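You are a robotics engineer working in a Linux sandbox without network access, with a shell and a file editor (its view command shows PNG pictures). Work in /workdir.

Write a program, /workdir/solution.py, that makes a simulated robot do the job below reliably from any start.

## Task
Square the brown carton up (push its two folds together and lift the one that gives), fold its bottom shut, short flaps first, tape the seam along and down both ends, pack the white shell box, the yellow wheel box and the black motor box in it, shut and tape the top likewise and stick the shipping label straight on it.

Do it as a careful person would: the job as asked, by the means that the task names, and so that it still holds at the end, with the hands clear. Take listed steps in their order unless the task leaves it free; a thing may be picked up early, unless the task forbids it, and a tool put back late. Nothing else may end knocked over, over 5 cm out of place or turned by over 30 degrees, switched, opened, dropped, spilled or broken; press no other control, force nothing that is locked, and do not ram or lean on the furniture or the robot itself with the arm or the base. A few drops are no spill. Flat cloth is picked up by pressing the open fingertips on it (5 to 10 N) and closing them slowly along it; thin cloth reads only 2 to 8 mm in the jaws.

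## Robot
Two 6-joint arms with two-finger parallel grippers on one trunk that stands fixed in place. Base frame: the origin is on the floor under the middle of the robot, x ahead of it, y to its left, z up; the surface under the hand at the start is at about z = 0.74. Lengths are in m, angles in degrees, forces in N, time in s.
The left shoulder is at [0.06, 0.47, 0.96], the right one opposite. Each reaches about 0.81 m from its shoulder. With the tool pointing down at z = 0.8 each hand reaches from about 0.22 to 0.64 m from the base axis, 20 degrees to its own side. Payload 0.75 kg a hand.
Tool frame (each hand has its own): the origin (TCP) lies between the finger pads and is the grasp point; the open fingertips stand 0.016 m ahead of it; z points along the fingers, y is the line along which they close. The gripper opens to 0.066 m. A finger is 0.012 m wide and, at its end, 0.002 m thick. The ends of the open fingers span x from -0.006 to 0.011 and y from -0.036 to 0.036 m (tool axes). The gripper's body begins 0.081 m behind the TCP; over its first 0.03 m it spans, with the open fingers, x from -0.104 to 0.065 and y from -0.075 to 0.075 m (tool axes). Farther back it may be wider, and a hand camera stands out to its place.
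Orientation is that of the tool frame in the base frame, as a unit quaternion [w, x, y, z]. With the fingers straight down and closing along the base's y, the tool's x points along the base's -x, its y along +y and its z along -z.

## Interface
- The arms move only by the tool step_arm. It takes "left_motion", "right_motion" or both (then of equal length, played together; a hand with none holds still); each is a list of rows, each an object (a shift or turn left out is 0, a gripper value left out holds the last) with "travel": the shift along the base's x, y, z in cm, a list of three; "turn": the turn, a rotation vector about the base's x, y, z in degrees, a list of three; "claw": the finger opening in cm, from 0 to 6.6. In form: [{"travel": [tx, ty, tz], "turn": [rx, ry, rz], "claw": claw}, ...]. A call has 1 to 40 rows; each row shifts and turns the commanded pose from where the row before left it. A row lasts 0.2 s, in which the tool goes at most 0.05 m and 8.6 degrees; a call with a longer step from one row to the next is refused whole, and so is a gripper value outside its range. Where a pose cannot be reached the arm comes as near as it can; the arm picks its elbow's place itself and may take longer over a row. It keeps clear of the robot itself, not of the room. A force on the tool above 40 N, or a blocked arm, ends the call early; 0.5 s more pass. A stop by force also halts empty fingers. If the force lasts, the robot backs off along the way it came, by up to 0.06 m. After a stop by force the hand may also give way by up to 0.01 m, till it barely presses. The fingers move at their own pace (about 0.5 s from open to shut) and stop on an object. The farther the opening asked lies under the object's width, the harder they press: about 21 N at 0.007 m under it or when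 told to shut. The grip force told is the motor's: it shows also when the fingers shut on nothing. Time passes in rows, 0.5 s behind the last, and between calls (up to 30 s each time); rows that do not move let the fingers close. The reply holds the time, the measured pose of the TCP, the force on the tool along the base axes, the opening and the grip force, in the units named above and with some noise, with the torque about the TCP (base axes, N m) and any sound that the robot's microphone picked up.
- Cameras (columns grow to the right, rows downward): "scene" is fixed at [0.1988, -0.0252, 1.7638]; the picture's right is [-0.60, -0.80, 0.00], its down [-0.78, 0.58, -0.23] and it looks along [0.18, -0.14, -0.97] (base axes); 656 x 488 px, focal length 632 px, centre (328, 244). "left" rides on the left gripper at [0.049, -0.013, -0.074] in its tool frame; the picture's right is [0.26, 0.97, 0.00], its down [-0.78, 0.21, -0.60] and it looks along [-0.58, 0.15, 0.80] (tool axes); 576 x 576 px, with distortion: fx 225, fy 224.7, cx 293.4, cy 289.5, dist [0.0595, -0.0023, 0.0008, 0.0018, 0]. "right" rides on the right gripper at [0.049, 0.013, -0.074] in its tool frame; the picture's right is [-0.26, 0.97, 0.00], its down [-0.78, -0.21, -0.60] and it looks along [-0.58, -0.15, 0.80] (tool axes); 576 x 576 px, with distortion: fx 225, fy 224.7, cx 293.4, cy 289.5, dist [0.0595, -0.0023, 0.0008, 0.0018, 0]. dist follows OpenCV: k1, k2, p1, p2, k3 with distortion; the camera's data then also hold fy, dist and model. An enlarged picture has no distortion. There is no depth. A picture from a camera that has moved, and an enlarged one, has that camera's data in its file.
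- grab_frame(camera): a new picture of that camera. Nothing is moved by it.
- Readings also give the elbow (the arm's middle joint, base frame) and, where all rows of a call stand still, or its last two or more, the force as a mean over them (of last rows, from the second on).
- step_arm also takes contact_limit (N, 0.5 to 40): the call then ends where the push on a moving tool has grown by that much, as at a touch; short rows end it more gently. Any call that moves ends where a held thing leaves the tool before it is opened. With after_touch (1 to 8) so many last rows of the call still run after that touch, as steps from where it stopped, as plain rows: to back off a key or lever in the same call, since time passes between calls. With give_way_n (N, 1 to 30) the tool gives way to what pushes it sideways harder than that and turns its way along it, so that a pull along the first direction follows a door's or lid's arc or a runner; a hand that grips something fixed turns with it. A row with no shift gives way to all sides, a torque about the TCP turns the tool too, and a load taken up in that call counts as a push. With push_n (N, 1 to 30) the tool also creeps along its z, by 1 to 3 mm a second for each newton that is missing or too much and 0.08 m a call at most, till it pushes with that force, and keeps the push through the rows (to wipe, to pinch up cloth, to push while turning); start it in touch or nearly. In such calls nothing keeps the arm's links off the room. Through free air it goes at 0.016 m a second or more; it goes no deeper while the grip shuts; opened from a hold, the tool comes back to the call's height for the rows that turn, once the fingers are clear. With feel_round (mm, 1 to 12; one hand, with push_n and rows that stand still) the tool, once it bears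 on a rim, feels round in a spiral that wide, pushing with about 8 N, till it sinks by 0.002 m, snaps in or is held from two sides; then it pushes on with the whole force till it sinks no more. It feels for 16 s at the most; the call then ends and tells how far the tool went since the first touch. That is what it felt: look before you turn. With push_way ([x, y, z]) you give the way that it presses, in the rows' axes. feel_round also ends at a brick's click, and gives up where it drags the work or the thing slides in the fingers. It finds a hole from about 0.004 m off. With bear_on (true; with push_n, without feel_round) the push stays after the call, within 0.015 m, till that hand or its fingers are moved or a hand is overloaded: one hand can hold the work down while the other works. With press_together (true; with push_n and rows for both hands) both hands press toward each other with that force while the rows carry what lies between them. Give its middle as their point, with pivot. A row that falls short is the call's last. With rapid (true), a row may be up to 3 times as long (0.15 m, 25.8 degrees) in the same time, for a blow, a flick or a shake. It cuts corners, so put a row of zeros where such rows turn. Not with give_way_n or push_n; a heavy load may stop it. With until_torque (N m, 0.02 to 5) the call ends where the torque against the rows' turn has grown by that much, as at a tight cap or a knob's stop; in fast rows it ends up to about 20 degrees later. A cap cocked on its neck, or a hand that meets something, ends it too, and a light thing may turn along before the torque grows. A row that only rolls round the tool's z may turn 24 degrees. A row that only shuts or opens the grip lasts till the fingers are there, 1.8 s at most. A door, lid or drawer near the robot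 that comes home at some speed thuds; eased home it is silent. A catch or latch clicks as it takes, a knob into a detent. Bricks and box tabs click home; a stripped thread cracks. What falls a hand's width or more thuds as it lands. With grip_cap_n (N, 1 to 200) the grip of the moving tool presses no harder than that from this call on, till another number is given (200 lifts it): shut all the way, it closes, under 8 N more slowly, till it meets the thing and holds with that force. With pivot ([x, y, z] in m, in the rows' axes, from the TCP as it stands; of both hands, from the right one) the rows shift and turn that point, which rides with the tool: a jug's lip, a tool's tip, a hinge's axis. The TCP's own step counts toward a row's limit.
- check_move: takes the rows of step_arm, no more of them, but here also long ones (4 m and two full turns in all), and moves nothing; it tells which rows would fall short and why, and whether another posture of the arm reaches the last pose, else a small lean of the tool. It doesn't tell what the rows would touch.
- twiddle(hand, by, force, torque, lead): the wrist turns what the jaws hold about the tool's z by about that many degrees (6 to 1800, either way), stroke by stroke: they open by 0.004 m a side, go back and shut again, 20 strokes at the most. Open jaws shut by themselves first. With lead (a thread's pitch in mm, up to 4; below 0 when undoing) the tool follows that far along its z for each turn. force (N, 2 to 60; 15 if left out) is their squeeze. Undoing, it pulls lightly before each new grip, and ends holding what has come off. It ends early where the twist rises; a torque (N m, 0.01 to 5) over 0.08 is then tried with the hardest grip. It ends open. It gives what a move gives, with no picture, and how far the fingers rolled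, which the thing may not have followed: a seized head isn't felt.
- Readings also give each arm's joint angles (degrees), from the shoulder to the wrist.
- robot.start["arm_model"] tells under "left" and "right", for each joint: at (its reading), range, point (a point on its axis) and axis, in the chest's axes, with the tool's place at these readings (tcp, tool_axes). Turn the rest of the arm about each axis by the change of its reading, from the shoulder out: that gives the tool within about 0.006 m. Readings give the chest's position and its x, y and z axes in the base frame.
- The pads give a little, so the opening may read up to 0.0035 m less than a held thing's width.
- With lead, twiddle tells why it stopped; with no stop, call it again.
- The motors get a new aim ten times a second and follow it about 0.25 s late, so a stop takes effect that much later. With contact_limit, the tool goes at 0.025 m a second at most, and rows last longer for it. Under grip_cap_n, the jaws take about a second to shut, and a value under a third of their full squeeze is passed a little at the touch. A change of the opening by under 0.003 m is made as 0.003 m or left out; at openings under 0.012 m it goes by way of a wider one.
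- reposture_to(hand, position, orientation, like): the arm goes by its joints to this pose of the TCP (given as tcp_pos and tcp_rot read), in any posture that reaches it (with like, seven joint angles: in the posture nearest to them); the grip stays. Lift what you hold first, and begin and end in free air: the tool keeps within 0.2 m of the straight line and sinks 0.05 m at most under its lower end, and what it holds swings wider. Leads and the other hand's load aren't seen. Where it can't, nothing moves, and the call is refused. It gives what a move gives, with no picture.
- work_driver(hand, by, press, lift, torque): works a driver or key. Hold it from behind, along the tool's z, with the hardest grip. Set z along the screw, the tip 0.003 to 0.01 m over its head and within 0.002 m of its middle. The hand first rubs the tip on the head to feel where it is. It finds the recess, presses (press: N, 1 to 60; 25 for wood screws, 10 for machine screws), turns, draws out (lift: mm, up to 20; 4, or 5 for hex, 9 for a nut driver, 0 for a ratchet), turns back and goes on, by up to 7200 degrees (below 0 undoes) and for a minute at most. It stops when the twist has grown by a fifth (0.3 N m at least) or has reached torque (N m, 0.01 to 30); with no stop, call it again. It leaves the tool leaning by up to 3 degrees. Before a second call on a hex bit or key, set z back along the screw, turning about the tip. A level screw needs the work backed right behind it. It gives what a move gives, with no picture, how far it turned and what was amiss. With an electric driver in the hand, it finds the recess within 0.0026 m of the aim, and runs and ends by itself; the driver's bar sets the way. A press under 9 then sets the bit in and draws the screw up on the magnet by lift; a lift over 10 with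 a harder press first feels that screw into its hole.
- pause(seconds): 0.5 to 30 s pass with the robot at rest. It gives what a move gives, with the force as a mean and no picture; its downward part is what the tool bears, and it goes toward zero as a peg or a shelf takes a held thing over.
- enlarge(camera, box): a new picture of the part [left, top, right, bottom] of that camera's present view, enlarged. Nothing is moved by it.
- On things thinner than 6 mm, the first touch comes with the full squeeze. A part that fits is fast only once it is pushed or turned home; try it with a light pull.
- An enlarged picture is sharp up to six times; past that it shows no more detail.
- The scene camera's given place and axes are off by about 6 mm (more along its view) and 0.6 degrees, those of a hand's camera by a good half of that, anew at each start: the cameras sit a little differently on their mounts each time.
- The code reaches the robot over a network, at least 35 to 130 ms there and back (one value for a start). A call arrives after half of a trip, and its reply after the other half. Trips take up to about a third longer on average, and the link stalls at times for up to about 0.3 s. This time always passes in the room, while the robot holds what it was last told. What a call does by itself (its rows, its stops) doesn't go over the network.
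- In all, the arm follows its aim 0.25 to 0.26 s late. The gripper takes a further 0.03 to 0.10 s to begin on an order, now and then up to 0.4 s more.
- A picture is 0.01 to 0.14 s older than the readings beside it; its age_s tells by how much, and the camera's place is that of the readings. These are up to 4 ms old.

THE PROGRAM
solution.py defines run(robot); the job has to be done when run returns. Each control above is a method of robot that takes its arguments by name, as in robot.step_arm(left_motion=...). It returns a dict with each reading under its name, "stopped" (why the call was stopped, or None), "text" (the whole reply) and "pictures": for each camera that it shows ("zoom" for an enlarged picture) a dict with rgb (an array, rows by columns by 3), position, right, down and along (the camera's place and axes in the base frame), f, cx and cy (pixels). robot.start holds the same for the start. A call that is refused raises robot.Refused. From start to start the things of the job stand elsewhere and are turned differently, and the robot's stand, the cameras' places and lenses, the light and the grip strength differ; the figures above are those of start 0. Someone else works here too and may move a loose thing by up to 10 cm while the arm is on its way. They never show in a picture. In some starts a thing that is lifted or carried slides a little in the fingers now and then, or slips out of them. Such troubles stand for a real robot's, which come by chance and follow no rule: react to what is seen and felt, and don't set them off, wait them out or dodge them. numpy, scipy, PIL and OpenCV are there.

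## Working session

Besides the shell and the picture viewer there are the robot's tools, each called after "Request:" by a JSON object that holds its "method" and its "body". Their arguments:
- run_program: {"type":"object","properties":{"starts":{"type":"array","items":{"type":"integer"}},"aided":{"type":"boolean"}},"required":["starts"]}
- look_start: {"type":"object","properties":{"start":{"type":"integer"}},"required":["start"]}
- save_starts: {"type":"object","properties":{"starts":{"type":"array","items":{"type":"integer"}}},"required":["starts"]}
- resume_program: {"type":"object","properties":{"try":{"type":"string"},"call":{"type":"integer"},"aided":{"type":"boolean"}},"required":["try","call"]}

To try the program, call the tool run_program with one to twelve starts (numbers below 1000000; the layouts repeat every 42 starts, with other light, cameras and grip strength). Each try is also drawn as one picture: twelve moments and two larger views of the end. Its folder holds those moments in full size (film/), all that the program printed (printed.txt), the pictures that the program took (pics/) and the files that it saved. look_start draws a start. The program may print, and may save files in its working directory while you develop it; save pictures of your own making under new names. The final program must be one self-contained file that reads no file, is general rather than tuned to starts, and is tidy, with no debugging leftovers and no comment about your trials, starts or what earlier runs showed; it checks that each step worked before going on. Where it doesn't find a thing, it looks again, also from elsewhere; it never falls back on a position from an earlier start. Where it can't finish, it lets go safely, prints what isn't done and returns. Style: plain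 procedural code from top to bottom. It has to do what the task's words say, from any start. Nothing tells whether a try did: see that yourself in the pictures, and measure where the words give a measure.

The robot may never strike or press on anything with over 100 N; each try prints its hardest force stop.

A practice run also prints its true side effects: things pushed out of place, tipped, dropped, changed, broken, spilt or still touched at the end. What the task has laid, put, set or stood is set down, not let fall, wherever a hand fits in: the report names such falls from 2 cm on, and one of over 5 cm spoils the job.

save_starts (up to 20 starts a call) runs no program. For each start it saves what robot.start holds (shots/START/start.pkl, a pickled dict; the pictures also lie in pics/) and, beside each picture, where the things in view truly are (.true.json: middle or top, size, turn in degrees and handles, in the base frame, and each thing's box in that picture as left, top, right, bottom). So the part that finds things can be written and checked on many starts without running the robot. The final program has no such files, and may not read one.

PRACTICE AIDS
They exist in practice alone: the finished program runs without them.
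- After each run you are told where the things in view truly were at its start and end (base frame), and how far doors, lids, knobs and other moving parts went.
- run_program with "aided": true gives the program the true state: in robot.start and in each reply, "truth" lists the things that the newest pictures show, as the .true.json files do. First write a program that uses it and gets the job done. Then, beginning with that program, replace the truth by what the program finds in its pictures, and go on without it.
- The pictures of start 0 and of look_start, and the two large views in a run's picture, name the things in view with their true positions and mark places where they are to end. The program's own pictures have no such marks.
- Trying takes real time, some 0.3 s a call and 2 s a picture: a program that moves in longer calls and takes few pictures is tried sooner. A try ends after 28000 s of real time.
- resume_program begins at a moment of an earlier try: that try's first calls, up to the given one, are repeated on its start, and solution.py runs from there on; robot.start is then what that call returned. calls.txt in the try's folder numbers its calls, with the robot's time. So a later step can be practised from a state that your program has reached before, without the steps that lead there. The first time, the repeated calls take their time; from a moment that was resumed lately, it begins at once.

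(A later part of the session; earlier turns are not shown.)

```bash
cd /workdir && cat dev/core.py dev/close.py
```

```text
import itertools
import math
import re
import numpy as np
import cv2
from scipy import fft
from scipy.spatial.transform import Rotation

HANDS = ("left", "right")
UP = np.array([0.0, 0.0, 1.0])
S = {}  # the robot, its last readings and the poses that it was last told


class Trouble(Exception):
    """A step of the job can't be done."""


def need(result, why):
    if not result:
        raise Trouble(why)
    return result


def unit(v):
    v = np.asarray(v, float)
    return v / np.linalg.norm(v)


def rot(axis, degrees):
    return Rotation.from_rotvec(unit(axis) * math.radians(degrees)).as_matrix()


def rotvec(R):
    return np.degrees(Rotation.from_matrix(R).as_rotvec())


def from_rotvec(v):
    return Rotation.from_rotvec(np.radians(v)).as_matrix()


def tool_axes(z, y):
    """Tool orientation with the fingers along z, closing along y as nearly as may be."""
    z = unit(z)
    y = unit(np.asarray(y, float) - z * np.dot(y, z))
    return np.column_stack([np.cross(y, z), y, z])


def heading(degrees):
    return np.array([math.cos(math.radians(degrees)), math.sin(math.radians(degrees)), 0.0])


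def bearing(v):
    return math.degrees(math.atan2(v[1], v[0]))


def slant(toward, tilt, roll=0.0):
    """Tool orientation that points down, tilted toward a bearing; unrolled, the fingers close level."""
    return rot(UP, toward) @ rot([0, 1, 0], 180 - tilt) @ rot(UP, roll)


DOWN = tool_axes([0, 0, -1], [0, 1, 0])


def note(reply):
    if "left_tcp_pos" in reply:
        S["last"] = reply
    if "truth" in reply:
        S["truth"] = reply["truth"]
    return reply


def read_pose(hand):
    w, x, y, z = S["last"][hand + "_tcp_rot"]
    return np.array(S["last"][hand + "_tcp_pos"]), Rotation.from_quat([x, y, z, w]).as_matrix()


def pose(hand):
    """The true pose of a tool: the reading, corrected for the errors of the joints' zeros."""
    (p, R), (q, Q) = arm_pose(hand, joints(hand)), arm_pose(hand, joints(hand) + S["errors"][hand][6:])
    position, axes = read_pose(hand)
    return q + Q @ R.T @ (position - p), Q @ R.T @ axes


def force(hand):
    return np.array(S["last"][hand + "_ft_force"])


def opening(hand):
    return S["last"][hand + "_opening"]


def joints(hand):
    return np.delete(S["last"][hand + "_joint angles"], 2)


def begin(robot):
    S.clear()
    S["robot"] = robot
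    note(robot.start)
    S["errors"] = {"left": np.zeros(12), "right": np.zeros(12), "scene": np.zeros(6)}
    S["aim"] = {h: pose(h) for h in HANDS}
    S["told"] = {h: read_pose(h) for h in HANDS}
    S["rub"] = {h: np.zeros(6) for h in HANDS}
    S["trim"] = {h: np.zeros(3) for h in HANDS}
    S["bent"] = {h: None for h in HANDS}


def between(start, end, share):
    return start[0] + (end[0] - start[0]) * share, from_rotvec(rotvec(end[1] @ start[1].T) * share) @ start[1]


def flipped(hand):
    """Whether the wrist is bent upward."""
    return joints(hand)[4] < 0


def command_for(hand, p, R, flip=None):
    """The pose to ask for, so that the arm gets to the wanted one in spite of its friction and sag."""
    p = within_reach(hand, p + S["trim"][hand], R, 0.598)
    q = solve_arm(hand, p, R, flipped(hand) if flip is None else flip)
    if q is None:
        return p, R
    if S["bent"][hand] is not None:
        step = (q - S["bent"][hand] + 180) % 360 - 180
        S["rub"][hand] = np.clip(S["rub"][hand] + step / 0.1, -1, 1)
    S["bent"][hand] = q
    upper, fore = math.cos(math.radians(90 - UPPER_BEND - q[1])), math.cos(math.radians(90 - q[1] - q[2]))
    ahead = R[:, 2] @ heading(q[0] if hand == "right" else -q[0])
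    sag = np.array([0, 1.2 * upper + 0.85 * fore + 0.2 * ahead, 0.35 * fore, 0, 0.1 * ahead, 0])
    return arm_pose(hand, q - S["errors"][hand][6:] + FRICTION * S["rub"][hand] - sag)


def follow(ways, speed=0.16, spin=36.0, claw=None, **options):
    """Leads the hands through lists of poses (with an opening, if it is to change); tells why it ended early."""
    hands = list(ways)
    told = {h: [S["told"][h]] for h in hands}
    widths = {h: {0: claw[h]} if h in (claw or {}) else {} for h in hands}
    at, arrivals = {h: S["aim"][h] for h in hands}, [0]
    for places in zip(*ways.values()):
        ends = {h: (np.asarray(place[0], float), place[1]) for h, place in zip(hands, places)}
        for h, place in zip(hands, places):
            widths[h].update({arrivals[-1]: place[2]} if len(place) > 2 else {})
        n = max(steps(at[h], ends[h], 0.2 * speed, 0.2 * spin) for h in hands)
        for i in range(1, n + 1):
            goal = {h: command_for(h, *between(at[h], ends[h], i / n)) for h in hands}
            parts = max(steps(told[h][-1], goal[h], 0.049, 8.5) for h in hands)
            for h in hands:
                told[h] += [between(told[h][-1], goal[h], j / parts) for j in range(1, parts + 1)]
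        at = ends
        arrivals.append(len(told[hands[0]]) - 1)
    rows = {h: [{"travel": [float(v) for v in (q - p) * 100], "turn": [float(v) for v in rotvec(Q @ R.T)]}
                for (p, R), (q, Q) in zip(told[h], told[h][1:])] for h in hands}
    for h in hands:
        for k, width in widths[h].items():
            rows[h][k]["claw"] = float(width) * 100
    gripping = any(S["last"][h + "_gripper_force"] > 2 and opening(h) > 0.001 for h in hands)
    for first in range(0, arrivals[-1], 40):
        reply = note(S["robot"].step_arm(**{h + "_motion": rows[h][first:first + 40] for h in hands}, **options))
        if reply["stopped"] or "out of reach" in reply["text"]:
            wanted, brushed = dict(S["aim"]), re.search(r"row (\d+).*left the tool", reply["text"])
            for h in HANDS if reply["stopped"] else hands:
                S["aim"][h], S["told"][h] = pose(h), read_pose(h)
            if brushed and not gripping:  # a flap that passes between open fingers counts as held and lost
                left = max(1, sum(arrival >= first + int(brushed[1]) for arrival in arrivals[1:]))
                return follow({h: ways[h][-left:] if h in ways else left * [wanted[h]] for h in HANDS}, speed, spin, **options)
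            untrim(*(HANDS if reply["stopped"] else hands))
            return reply["stopped"] or "out of reach"
    for h in hands:
        S["aim"][h], S["told"][h] = at[h], told[h][-1]
    return None


def steps(start, end, length, angle):
    return max(1, math.ceil(np.linalg.norm(end[0] - start[0]) / length - 1e-6),
               math.ceil(np.linalg.norm(rotvec(end[1] @ start[1].T)) / angle - 1e-6))


def go(hand, p=None, R=None, claw=None, **options):
    p = S["aim"][hand][0] if p is None else p
    R = S["aim"][hand][1] if R is None else R
    return follow({hand: [(p, R)]}, claw=None if claw is None else {hand: claw}, **options)


def shift(hand, by, **options):
    return go(hand, S["aim"][hand][0] + np.asarray(by, float), **options)


def grip(hand, width, **options):
    note(S["robot"].step_arm(**{hand + "_motion": [{"claw": width * 100}, {}, {}, {}]}, **options))
    return opening(hand)


def raw_view(camera, box=None):
    """A new picture, or an enlarged part of one, with the camera's place as it is told."""
    if box is None:
        pic = note(S["robot"].grab_frame(camera=camera))["pictures"][camera]
    else:
        pic = note(S["robot"].enlarge(camera=camera, box=[int(v) for v in box]))["pictures"]["zoom"]
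    pic = {key: np.array(value) if isinstance(value, list) else value for key, value in pic.items()}
    return {"camera": camera, "pic": pic, "joints": None if camera == "scene" else joints(camera)}


def corrected(view):
    position, turn = camera_error(view, S["errors"])
    return {**view["pic"], "position": position, **{k: turn @ view["pic"][k] for k in ("right", "down", "along")}}


def picture(camera, box=None):
    return corrected(raw_view(camera, box))


def project(pic, points):
    d = np.asarray(points, float) - pic["position"]
    depth = np.maximum(d @ pic["along"], 1e-3)
    x, y = d @ pic["right"] / depth, d @ pic["down"] / depth
    if "dist" in pic:
        k1, k2, p1, p2, k3 = pic["dist"]
        r2 = np.minimum(x * x + y * y, 8.0)
        s = 1 + r2 * (k1 + r2 * (k2 + r2 * k3))
        x, y = (x * s + 2 * p1 * x * y + p2 * (r2 + 2 * x * x), y * s + p1 * (r2 + 2 * y * y) + 2 * p2 * x * y)
    return np.stack([pic["cx"] + pic["f"] * x, pic["cy"] + pic.get("fy", pic["f"]) * y], -1)


def rays(pic, pixels):
    pixels = np.asarray(pixels, float)
    u = (pixels[..., 0] - pic["cx"]) / pic["f"]
    v = (pixels[..., 1] - pic["cy"]) / pic.get("fy", pic["f"])
    x, y = u, v
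    if "dist" in pic:
        k1, k2, p1, p2, k3 = pic["dist"]
        for _ in range(12):
            r2 = x * x + y * y
            s = 1 + r2 * (k1 + r2 * (k2 + r2 * k3))
            x, y = ((u - 2 * p1 * x * y - p2 * (r2 + 2 * x * x)) / s, (v - p1 * (r2 + 2 * y * y) - 2 * p2 * x * y) / s)
    return x[..., None] * pic["right"] + y[..., None] * pic["down"] + pic["along"]


def on_level(pic, pixels, z):
    d = rays(pic, pixels)
    return pic["position"] + d * ((z - pic["position"][2]) / d[..., 2])[..., None]


def miss(hand):
    """How far the hand stands from where it is wanted."""
    return pose(hand)[0] - S["aim"][hand][0]


def settle(*hands, tolerance=0.0015, tries=2):
    """In free air: trims the commands till the hands really stand where they are wanted."""
    for _ in range(tries):
        off = [h for h in hands if np.linalg.norm(miss(h)) > tolerance]
        for h in off:
            S["trim"][h] = np.clip(S["trim"][h] - 0.9 * miss(h), -0.025, 0.025)
        if not off or follow({h: [S["aim"][h]] for h in off}):
            return


def reach(hand, p, R=None, **options):
    stopped = go(hand, p, R, **options)
    if not stopped:
        settle(hand)
    return stopped


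def claws(**widths):
    rows = {h + "_motion": [{"claw": w * 100}, {}, {}] for h, w in widths.items()}
    note(S["robot"].step_arm(**rows))


def swing_way(hand, start, end, parts=8):
    """A straight way between two poses on which the wrist turns the way round that its joints allow."""
    q0, q1 = [solve_arm(hand, within_reach(hand, p, R, 0.6), R) for p, R in (start, end)]
    way = [(start[0] + (end[0] - start[0]) * s, arm_pose(hand, q0 + (q1 - q0) * s)[1]) for s in np.arange(1, parts) / parts]
    return [(within_reach(hand, p, R), R) for p, R in way] + [end]


def swing(goals, **options):
    """Takes the hands through free air to these poses."""
    claw = {h: goal[2] for h, goal in goals.items() if len(goal) > 2}
    stopped = follow({h: swing_way(h, S["aim"][h], goal[:2]) for h, goal in goals.items()}, claw=claw, **options)
    if not stopped:
        settle(*goals)
    return stopped


def lead(ways, gain=0.8, **options):
    """Like follow, against a load: after each pose the commands are trimmed by what the hands fell short."""
    for places in zip(*ways.values()):
        stopped = follow({h: [place] for h, place in zip(ways, places)}, **options)
        if stopped:
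            return stopped
        for h in ways:
            S["trim"][h] = np.clip(S["trim"][h] - gain * miss(h), -0.035, 0.035)
    return None


def untrim(*hands):
    for h in hands:
        S["trim"][h] = np.zeros(3)


def reposture(hand, p, R, flip=False):
    """Moves an arm by its joints, also to the other side of the wrist's dead centre."""
    untrim(hand)
    told = command_for(hand, np.asarray(p, float), R, flip)
    x, y, z, w = Rotation.from_matrix(told[1]).as_quat()
    like = np.insert(solve_arm(hand, *told, flip), 2, 0.0)
    reply = note(S["robot"].reposture_to(hand=hand, position=[float(v) for v in told[0]],
                                         orientation=[float(v) for v in (w, x, y, z)], like=[float(v) for v in like]))
    S["aim"][hand], S["told"][hand] = (np.asarray(p, float), R), told
    return reply["stopped"]


def pause(seconds):
    note(S["robot"].pause(seconds=seconds))


LENGTH, WIDTH = 0.1118, 0.0768  # from the carton's middle to its end walls and to its side walls


def fingertip(tip, R, side, width):
    """The tool pose that puts the tip of the finger on the given side at a point."""
    outward = R[:, 1] * np.sign(R[:, 1] @ side)
    return np.asarray(tip) - 0.016 * R[:, 2] - (width / 2 + 0.001) * outward, R, width


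def leaning(out, tilt, camera):
    """Fingers one behind the other along out, the hand leaning outward, its camera on the given side."""
    z = -out * math.sin(math.radians(tilt)) - UP * math.cos(math.radians(tilt))
    R = tool_axes(z, out)
    return R if R[:, 0] @ camera > 0 else tool_axes(z, -out)


def flap_way(hinge, out, R, width, angles, radius=0.058, lead=0.006):
    """Poses in which the outer finger's pad folds a flap in by these angles."""
    way = []
    for angle in angles:
        s, c = math.sin(math.radians(angle)), math.cos(math.radians(angle))
        depth = lead * np.clip(angle / 25, 0, 1) - 0.002
        way.append(fingertip(hinge + radius * (UP * c - out * s) - depth * (UP * s + out * c), R, out, width))
    return way


def lifted(place, by):
    return (place[0] + by, *place[1:])


def crease_short_flaps(rim, seam):
    """Folds both short flaps in at once, so that their pushes cancel; they spring back halfway."""
    out = {"left": -seam, "right": seam}
    R = {hand: leaning(out[hand], tilt, -across(out[hand])) for hand, tilt in (("left", 36), ("right", 20))}

    def way(hand, *angles):
        return flap_way(rim + LENGTH * out[hand] + 0.01 * across(out[hand]) - 0.004 * UP, out[hand], R[hand], 0.04, angles)

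    travel({hand: lifted(way(hand, -14)[0], 0.035 * UP) for hand in HANDS}, rim[2] + 0.13)
    follow({hand: way(hand, -14, 0, 15, 30, 45, 60, 75, 90, 100) for hand in HANDS}, speed=0.08)
    settle(*HANDS)
    untrim(*HANDS)
    follow({hand: [lifted(place, 0.004 * UP) for place in way(hand, 80, 60, 45)]
            + [lifted(way(hand, 45)[0], 0.05 * UP + 0.02 * out[hand])] for hand in HANDS})


def straddling(hand, rim, seam, angle, gap, aside, roll, width=0.066):
    """One fingertip on this hand's short flap, at that flap's angle; the other outside a long flap."""
    inward = seam if hand == "left" else -seam
    reach, height = 0.038 * sin(angle) - gap * cos(angle), 0.038 * cos(angle) + gap * sin(angle)
    tip = rim + (reach - LENGTH) * inward + aside * across(inward) + height * UP
    return fingertip(tip, slant(bearing(inward), 50, roll), -UP, width)


def catch_short_flaps(rim, seam):
    """Holds the short flaps down and rolls the hands, so that their other fingers bring the long flaps in over them."""
    def ways(*stages):
        return {hand: [straddling(hand, rim, seam, *stage) for stage in stages] for hand in HANDS}

    swing({hand: lifted(way[0], 0.03 * UP) for hand, way in ways((50, 0.06, 0.037, 15)).items()})
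    follow(ways((50, 0.03, 0.037, 15), (50, 0.008, 0.025, 15), (65, 0, 0.024, 18)), speed=0.1)
    lead(ways((80, 0, 0.024, 22), (90, 0, 0.024, 30), (90, 0, 0.024, 38)), speed=0.08)
    rolls = ((48, 0.066), (58, 0.066), (68, 0.066), (77, 0.064), (85, 0.058), (86, 0.054))
    return lead(ways(*[(90, 0, 0.024, *roll) for roll in rolls]), speed=0.05, spin=25)


def draw_out(hand, rim, seam):
    inward = seam if hand == "left" else -seam
    place = straddling(hand, rim, seam, 90, 0.007, 0.022, 68)
    untrim(hand)
    if hand == "right":
        S["trim"]["left"] = S["trim"]["left"] * [0.2, 0.2, 1] - 0.004 * UP
        follow({"right": [place], "left": [S["aim"]["left"]]})
    away = fingertip(rim - 0.128 * inward + 0.022 * across(inward) + 0.1 * UP, slant(bearing(inward), 25, 68), -UP, 0.066)
    follow({hand: [place, lifted(place, 0.03 * UP - 0.055 * inward), away]}, speed=0.1)


def fold_long_flap(hand, rim, seam):
    """Folds the long flap on this hand's side down, and goes on pressing it."""
    out = across(seam) if hand == "left" else -across(seam)
    R, shifted, width, sink = {"left": (slant(bearing(seam) - 50, 42), -0.03, 0.066, 0.04),
                               "right": (slant(bearing(seam) + 130, 38), 0.0, 0.004, 0.015)}[hand]

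    def at(angle, gap=0.0):
        tip = (rim + shifted * seam + WIDTH * out + 0.002 * UP + 0.056 * (UP * cos(angle) - out * sin(angle))
               + (gap + 0.002) * (out * cos(angle) + UP * sin(angle)))
        return fingertip(tip, R, out, width)

    swing({hand: lifted(at(20, 0.025), 0.05 * UP)})
    follow({hand: [at(20, 0.02), at(20, 0.005)]})
    stopped = lead({hand: [at(angle) for angle in (30, 45, 60, 75, 90)]}, speed=0.06, gain=0.6)
    S["trim"][hand] = -sink * UP
    return stopped or follow({hand: [at(90)]})
```

```bash
cd /workdir && cat dev/job.py dev/find.py dev/shapes.py
```

```text
def get_bearings():
    pics = calibrate()
    rest(*HANDS)
    for hand in HANDS:
        reposture(hand, *REST[hand])
    pics += [sight(camera) for camera in ("scene", *HANDS)]
    S["things"] = {}
    for name in HEIGHTS:
        search(name, pics)
    flat = carton_from([0.39, -0.2, TABLE + BOARD, -85, 2, *OPEN], True, OPEN)
    for turn in (0, 40, -40):
        if find_carton([flat], pics, (0.2, 0.24)):
            return
        pics += look_over(flat["middle"], turn)
    raise Trouble("the carton can't be found")


def move_box(name, goals, height, **options):
    for _ in range(3):
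        plan = take_box(name, goals, **options)
        if plan and put_box(name, *plan, height):
            box = S["things"][name]
            S["things"][name] = solid(box["centre"], rot(UP, bearing(box["axes"][:, 0])), box["size"])
            return find(name, [sight(plan[0])])
        search(name)
    raise Trouble(f"the {name} box can't be moved")


def parking(name):
    size = BOX_SIZES[name]
    centre = [*PARKING[name], PLATFORM["centre"][2] + (PLATFORM["size"][2] + size[2]) / 2]
    return [solid(centre, rot(UP, yaw), size) for yaw in (90, -90)]


def clear_table():
    waiting = list(BOX_SIZES)
    while waiting:
        name = need(next((name for name in waiting if plan_move(name, parking(name))), None), "no box can be reached")
        move_box(name, parking(name), 0.96)
        waiting.remove(name)


def sheared(carton, shear):
    """The lying carton with its lowest wall where it is, and the next one at this angle."""
    middle = carton["middle"] + 0.075 * (cos(shear) - cos(carton["shear"])) * carton["axes"][:, 0]
    return {**carton, "middle": level(middle, TABLE + BOARD + 0.075 * sin(shear)), "shear": shear}


def place_flat():
    goal, yaw = place_for_squaring()
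    enough = min(0.7, suits_squaring(goal, yaw) - 0.25)
    print("   goal", goal, yaw, suits_squaring(goal, yaw))
    for _ in range(4):
        middle, along = S["carton"]["middle"], S["carton"]["axes"][:, 0]
        if np.linalg.norm(middle - goal) < 0.03 and suits_squaring(middle, bearing(along)) > enough:
            return
        rest("left")
        drag_flat(middle, along, goal, yaw)
        see_carton(expected(middle=level(goal, middle[2]), axes=rot(UP, yaw - bearing(along)) @ S["carton"]["axes"]))


def square():
    carton = see_carton()
    for _ in range(4):
        if carton["shear"] < 10:
            place_flat()
            mark("placed")
        carton = S["carton"]
        square_up(carton["middle"], carton["axes"][:, 0], carton["shear"])
        carton = see_carton(*[sheared(carton, shear) for shear in (90, 70, 45, 2)])
        if carton["shear"] > 80:
            return
    raise Trouble("the carton doesn't stay square")


def stand(tall):
    carton = S["carton"]
    along, _, front = carton["axes"].T
    edge = carton["middle"] + 0.075 * cos(carton["shear"]) * along + (0.075 * sin(carton["shear"]) + 0.0018) * UP + 0.0505 * front
    edge += 0.076 * (cos(carton["flaps"][2]) * front - sin(carton["flaps"][2]) * UP)
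    rest("left")
    need(stand_up(edge, -front, tall), "the carton slipped")
    see_carton(expected(middle=level(SPOT, TABLE + tall - 0.1265), axes=rot(UP, SEAM), lying=False, shear=86))


def shut():
    crease_short_flaps(*standing())
    see_carton(expected(flaps=np.array([57, 57, 0, 0]), shear=90))
    mark("creased")
    need(catch_short_flaps(*standing()) is None, "the flaps jammed")
    for hand, flaps in (("right", [88, 90, 55, 20]), ("left", [90, 90, 30, 90])):
        draw_out(hand, *standing())
        see_carton(expected(flaps=np.array(flaps)), hands=[hand])
        need(fold_long_flap(hand, *standing()) is None, "a long flap jammed")
    untrim("right")
    shift("right", 0.07 * UP - 0.04 * across(standing()[1]))
    need(min(see_carton(expected(flaps=SHUT), hands=["right"])["flaps"][2:]) > 75, "the flaps aren't down")


def gun_place():
    return S["things"]["gun"]["centre"], S["things"]["gun"]["axes"][:, 0]


def tape():
    p, R = gun_hold(*gun_place())
    travel({"right": (p + 0.12 * UP, R, 0.05)}, 1.05)
    need(find("gun", [sight("right")]), "the gun can't be found")
    need(take_gun(*gun_place()), "the gun slipped")
    rim, seam = S["frame"] = standing()
    mark("gun")
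    lay_tape(rim, seam)
    S["things"]["tape"] = solid(rim + 0.004 * UP, S["carton"]["axes"], (0.23, 0.04, 0.003))
    return_gun(*gun_place())
    find("gun", [sight("right")])
    see_carton()
    rim, seam = standing()
    travel({hand: viewpoint(hand, rim + 0.11 * out, bearing(out), 0.24, 48) for hand, out in zip(HANDS, (-seam, seam))}, rim[2] + 0.12)
    need(tape_seen([sight(hand) for hand in HANDS]) or 1, "the tape isn't there")


def turn_over():
    goal = np.array([0.395, -0.105, TABLE + 0.0785])
    lay_over(*standing(), goal)
    del S["things"]["tape"]
    see_carton(expected(middle=goal, axes=rot(UP, SEAM) @ rot([1, 0, 0], 90), flaps=OPEN, far=SHUT, lying=True))
    mark("laid")
    stand(0.177)


def pack():
    spread_flaps(*standing())
    see_carton(expected(flaps=np.array([0, 0, -45, -45])))
    for name in ("black", "yellow", "white"):
        rim, seam = standing()
        move_box(name, berths(name, rim, seam), 1.0, hands=["right"], obstacles=boards(rim, seam, -max(S["carton"]["flaps"][2:])))
        see_carton()
    raise_flaps(*standing())
    see_carton(expected(flaps=OPEN))


def stick_label():
    need(find("feeder", look(S["things"]["feeder"]["centre"], 0.22, 30, 1.0, left=180)), "the label can't be found")
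    label = S["things"]["feeder"]
    ahead = label["axes"][:, 0]
    rim, seam = standing()
    middle = rim + 0.044 * across(seam) + 0.0035 * UP
    travel({"left": (label["centre"] - 0.07 * ahead + 0.012 * UP - pitched(25, ahead) @ TIP, pitched(25, ahead), 0.03),
            "right": viewpoint("right", middle, -90, 0.24, 35)})
    take_label(label)
    lay_label(middle, seam, 0)
    S["things"]["label"] = solid(middle, S["carton"]["axes"], LABEL)
    need(find("label", look(middle, 0.22, 30, 0.95, left=110, right=-110)), "the label isn't on the carton")
    rest("left")
    press_label(level(S["things"]["label"]["centre"], middle[2]), seam)
    find("label", look(middle, 0.22, 30, 0.95, left=110, right=-110))


def body():
    steps = [get_bearings, clear_table, square, lambda: stand(0.253), shut, tape, turn_over, pack, shut, tape, stick_label]
    names = "bearings clear square stand shut tape turn pack shut2 tape2 label".split()
    try:
        for name, step in list(zip(names, steps))[names.index(globals().get("FIRST", "bearings")):]:
            S["step"] = name
            step()
            mark(name)
            if name == globals().get("LAST"):
                return
        rest(*HANDS)
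        sight("scene")
    except (Trouble, S["robot"].Refused) as why:
        print("TROUBLE in", S["step"], why)
        sight("scene")


NEAR, WIDE = [0.004, 0.004, 0.002, 2], [0.009, 0.009, 0.002, 5]  # how far a guess may be off in place and bearing
HEIGHTS = {"feeder": 0.075, "gun": 0.029, "white": 0.034, "yellow": 0.015, "black": 0.018}  # of their middles, on the table
BEARINGS = {"feeder": range(-45, 46, 4), "gun": range(-30, 46, 4), "white": range(-90, 90, 4), "yellow": range(-90, 90, 5),
            "black": range(-90, 90, 6)}
LEFT_PART, RIGHT_PART = (np.array([0.43, 0.13, TABLE]), (0.27, 0.3)), (np.array([0.38, -0.4, TABLE]), (0.2, 0.36))
SURE = 0.3  # the least match at which a thing counts as seen


def clearest(shape, x, pics):
    return sorted(pics, key=lambda pic: -len(traced(shape, x, [], pic)[0]))[:5]


def locate(shape, centre, span, yaws, pics):
    """Where within that span of the centre a shape matches the pictures best, and how well."""
    guesses = candidates(shape, centre, span, yaws, pics)
    return max((fit(shape, x, NEAR, clearest(shape, x, pics)) for x in guesses), key=lambda found: found[1])


def refit(shape, guess, pics, spread=WIDE):
    return fit(shape, fit(shape, guess, spread, pics)[0], np.array(spread) * 0.4, pics)


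def accept(name, x, quality):
    if quality > SURE:
        S["things"].update(solids_of(name, x))
    return quality > SURE


def find(name, pics):
    """Measures where a thing lies, in the neighbourhood of its last known place; tells whether it is there."""
    shape, guess = shape_of(name), numbers_of(S["things"][name])
    x, quality = refit(shape, guess, pics)
    if quality < SURE + 0.08:
        yaws = guess[3] + np.array(BEARINGS.get(name, range(-30, 31, 4)))
        x, quality = max((x, quality), locate(shape, guess[:3], (0.12, 0.12), yaws, pics), key=lambda found: found[1])
    return accept(name, x, quality)


def look_over(target, turn):
    """Pictures of a part of the table, from above and from three sides."""
    hand, side = ("left", 130) if target[1] > -0.1 else ("right", -130)
    rest(*HANDS)
    return [sight("scene")] + [look(target, 0.38, 28, 1.08, **{hand: side + turn + step})[0] for step in (-60, 0, 60)]


def search(name, pics=None):
    """Looks for a thing all over its part of the table, and again from elsewhere till it is found."""
    centre, span = RIGHT_PART if name == "gun" else LEFT_PART
    for offset, turn in ((0, 0), (0.14, 30), (-0.14, -30), (0, 60)):
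        pics = pics or look_over(centre + offset * heading(90), turn)
        if accept(name, *locate(shape_of(name), centre + HEIGHTS[name] * UP, span, BEARINGS[name], pics)):
            return
        pics = None
    raise Trouble(f"the {name} can't be found")


def fit_carton(guess, pics):
    """The carton's state, near a guess of it, that matches the pictures best; and how well it does."""
    shape, spread = carton_shape(guess), np.array([0.018, 0.018, 0.003, 6] + ([5, 6, 6, 6, 6] if guess["shear"] > 10 else 5 * [1]))
    x, quality = refit(shape, carton_numbers(guess), pics, spread)
    if not guess["lying"]:
        other = x
        for k in (7, 8, 5, 6):
            other = max((np.r_[other[:k], angle, other[k + 1:]] for angle in [other[k], *range(-64, 92, 4)]),
                        key=lambda numbers: np.dot(match(shape, numbers, pics, 1), [1, -0.15]))
        other, better = fit(shape, other, 0.3 * spread, pics)
        x, quality = (other, better) if better > quality + 0.004 else (x, quality)
    return carton_from(x, guess["lying"], guess["far"]), quality


def find_carton(guesses, pics, span=(0.12, 0.12)):
    """Measures how the carton stands, which one of the guesses tells roughly; tells whether it was found."""
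    found = [fit_carton(guess, clearest(carton_shape(guess), carton_numbers(guess), pics)) for guess in guesses]
    for guess in guesses:
        if max(quality for _, quality in found) < SURE + 0.06:
            numbers = carton_numbers(guess)
            x, _ = locate(carton_shape(guess), numbers[:3], span, numbers[3] + np.arange(-42, 43, 3), pics)
            guess = carton_from(np.r_[x, numbers[4:]], guess["lying"], guess["far"])
            found.append(fit_carton(guess, clearest(carton_shape(guess), x, pics)))
    carton, quality = max(found, key=lambda both: both[1])
    if quality > SURE:
        S["carton"] = carton
    return quality > SURE


def see_carton(*guesses, hands=HANDS):
    """Looks at the carton, and again from elsewhere till it is found as it was or in one of these states."""
    guesses, pics = guesses or [S["carton"]], []
    lying, middle = guesses[0]["lying"], guesses[0]["middle"]
    view = (middle, 0.36, 32, 1.0) if lying else (middle + 0.0505 * UP, 0.3, 42, middle[2] + 0.19)
    for turn in (20 * lying, 55, -30, 90):
        pics += look(*view, **{hand: 90 + turn if hand == "left" else -90 - turn for hand in hands})
        if len(pics) > 1 and find_carton(guesses, pics):
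            return S["carton"]
    raise Trouble("the carton can't be found")


def expected(**changes):
    return {**S["carton"], **changes}


def standing():
    """The middle of the standing carton's rim, and the way that its seam runs."""
    return S["carton"]["middle"] + 0.0505 * UP, S["carton"]["axes"][:, 0]


def tape_seen(pics):
    """Whether a more orange band runs along the seam and down both ends."""
    (rim, seam), bodies = standing(), wired(carton_boards(S["carton"]))[1]
    spots = [(x, 0.005) for x in (-0.09, -0.045, 0, 0.045, 0.09)] + [(-0.116, -0.03), (0.116, -0.03)]
    contrast = np.zeros(len(spots))
    for (k, (x, height)), pic in itertools.product(enumerate(spots), pics):
        points = rim + x * seam + height * UP + np.outer([-0.05, -0.009, 0.009, 0.05], across(seam))
        pixels = np.float32(project(pic, points))[None]
        if cv2.remap(pic["mask"], pixels, None, cv2.INTER_NEAREST).all() and not hidden(pic["position"], points, bodies).any():
            colours = np.log(cv2.remap(cv2.blur(pic["rgb"], (3, 3)), pixels, None, cv2.INTER_LINEAR)[0] + 10.0)
            orange = colours[:, 0] - colours[:, 2]
            contrast[k] = max(contrast[k], orange[1:3].min() - orange[[0, 3]].mean())
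    S["contrast"] = contrast
    return contrast.min() > 0.08


def see_gun():
    """Measures how the gun sits in the right hand; tells whether it was seen there."""
    (p, R), (handle, axes) = pose("right"), S["gun"]

    def seated(x):
        turned = from_rotvec(x[3:]) @ axes
        return handle + x[:3] + 0.05 * (axes - turned)[:, 0], turned

    def shape(x):
        return gun_shape(p + R @ seated(x)[0], R @ seated(x)[1])

    x, quality = refit(shape, np.zeros(6), [sight("right")], [0.004, 0.0015, 0.004, 2, 3, 3])
    if quality > SURE:
        S["gun"] = seated(x)
    return quality > SURE


BOARD = 0.0035
OPEN, SHUT = np.zeros(4), np.full(4, 90.0)  # how far the short flaps and the long flaps are folded in
LABEL = np.array([0.09, 0.06, 0.0002])


def carton_from(x, lying, far):
    """A carton's state from its place, its bearing, the angle between its walls and the angles of the flaps at one end."""
    return {"middle": np.array(x[:3]) + lying * 0.075 * sin(x[4]) * UP, "axes": rot(UP, x[3]) @ rot([1, 0, 0], 90 * lying),
            "shear": x[4], "flaps": np.array(x[5:9]), "lying": lying, "far": far}


def carton_numbers(carton):
    """The numbers of a carton that rests on the table."""
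    height = BOARD if carton["lying"] else 0.0515 + 0.075 * cos(carton["far"][0])
    return np.r_[carton["middle"][:2], TABLE + height, bearing(carton["axes"][:, 0]), carton["shear"], carton["flaps"]]


def carton_boards(carton):
    ways = np.array([[1.0, 0, 0], heading(carton["shear"])])
    parts = []
    for k, (side, way, width, half, gap) in enumerate(2 * [(0.11 * ways[0], ways[1], 0.15, 0.047, 0.008)]
                                                      + 2 * [(0.075 * ways[1], -ways[0], 0.22, 0.0512, 0.0055)]):
        out = (-1) ** k * np.array([way[1], -way[0], 0])
        middle = (-1) ** k * side + BOARD / 2 * out
        parts.append((middle, [way, out, UP], (width, BOARD, 2 * half)))
        for end, angle in ((UP, carton["flaps"][k]), (-UP, carton["far"][k])):
            onward, face = cos(angle) * end - sin(angle) * out, cos(angle) * out + sin(angle) * end
            parts.append((middle + half * end + 0.038 * onward, [way, face, onward], (width - gap, BOARD, 0.076)))
    return [solid(carton["middle"] + carton["axes"] @ centre, carton["axes"] @ np.transpose(axes), size) for centre, axes, size in parts]


def carton_shape(carton):
    """The carton's shape from its numbers; those left out stay as they are."""
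    numbers, behind = carton_numbers(carton), [corners(thing) for thing in others()]
    return lambda x: wired(carton_boards(carton_from(np.r_[x, numbers[len(x):]], carton["lying"], carton["far"])), behind)


def gun_shape(handle, axes):
    """The gun's handle, and the rings on its roll."""
    edges, bodies = wired([solid(handle + 0.005 * axes[:, 0], axes, (0.1275, 0.0216, 0.026))])
    circle = np.array([heading(angle) for angle in range(0, 361, 10)])
    rings = [handle + ([0.1295, 0.0265, height] + radius * arc) @ axes.T for radius, height, arc in (
        (0.0546, 0.024, circle), (0.038, 0.024, circle), (0.0367, 0.024, circle), (0.014, 0.0285, circle[::2]),
        (0.0546, -0.024, circle[17:21]))]
    return np.vstack([edges] + [np.stack([ring[:-1], ring[1:]], 1) for ring in rings]), bodies


def solids_of(name, x):
    """The room that a thing takes up, by parts. The feeder's place is that of its label, the gun's that of its handle."""
    origin, axes = np.array(x[:3]), rot(UP, x[3])
    parts = {"feeder": {"feeder": ((0, 0, 0), LABEL), "housing": ((0.0425, 0, -0.0385), (0.108, 0.118, 0.073))},
             "gun": {"gun": ((0, 0, 0), (0.14, 0.024, 0.03)), "roll": ((0.1295, 0.0265, 0), (0.1, 0.1, 0.058))}}
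    return {part: solid(origin + axes @ offset, axes, size)
            for part, (offset, size) in parts.get(name, {name: ((0, 0, 0), BOX_SIZES.get(name, LABEL))}).items()}


def shape_of(name):
    """A thing's shape from its place and bearing."""
    if name == "gun":
        return lambda x: gun_shape(np.array(x[:3]), rot(UP, x[3]))
    behind = [corners(board) for board in carton_boards(S["carton"])] if "carton" in S and name != "label" else []
    return lambda x: wired(solids_of(name, x).values(), behind)


def numbers_of(thing):
    return np.r_[thing["centre"], bearing(thing["axes"][:, 0])]
```

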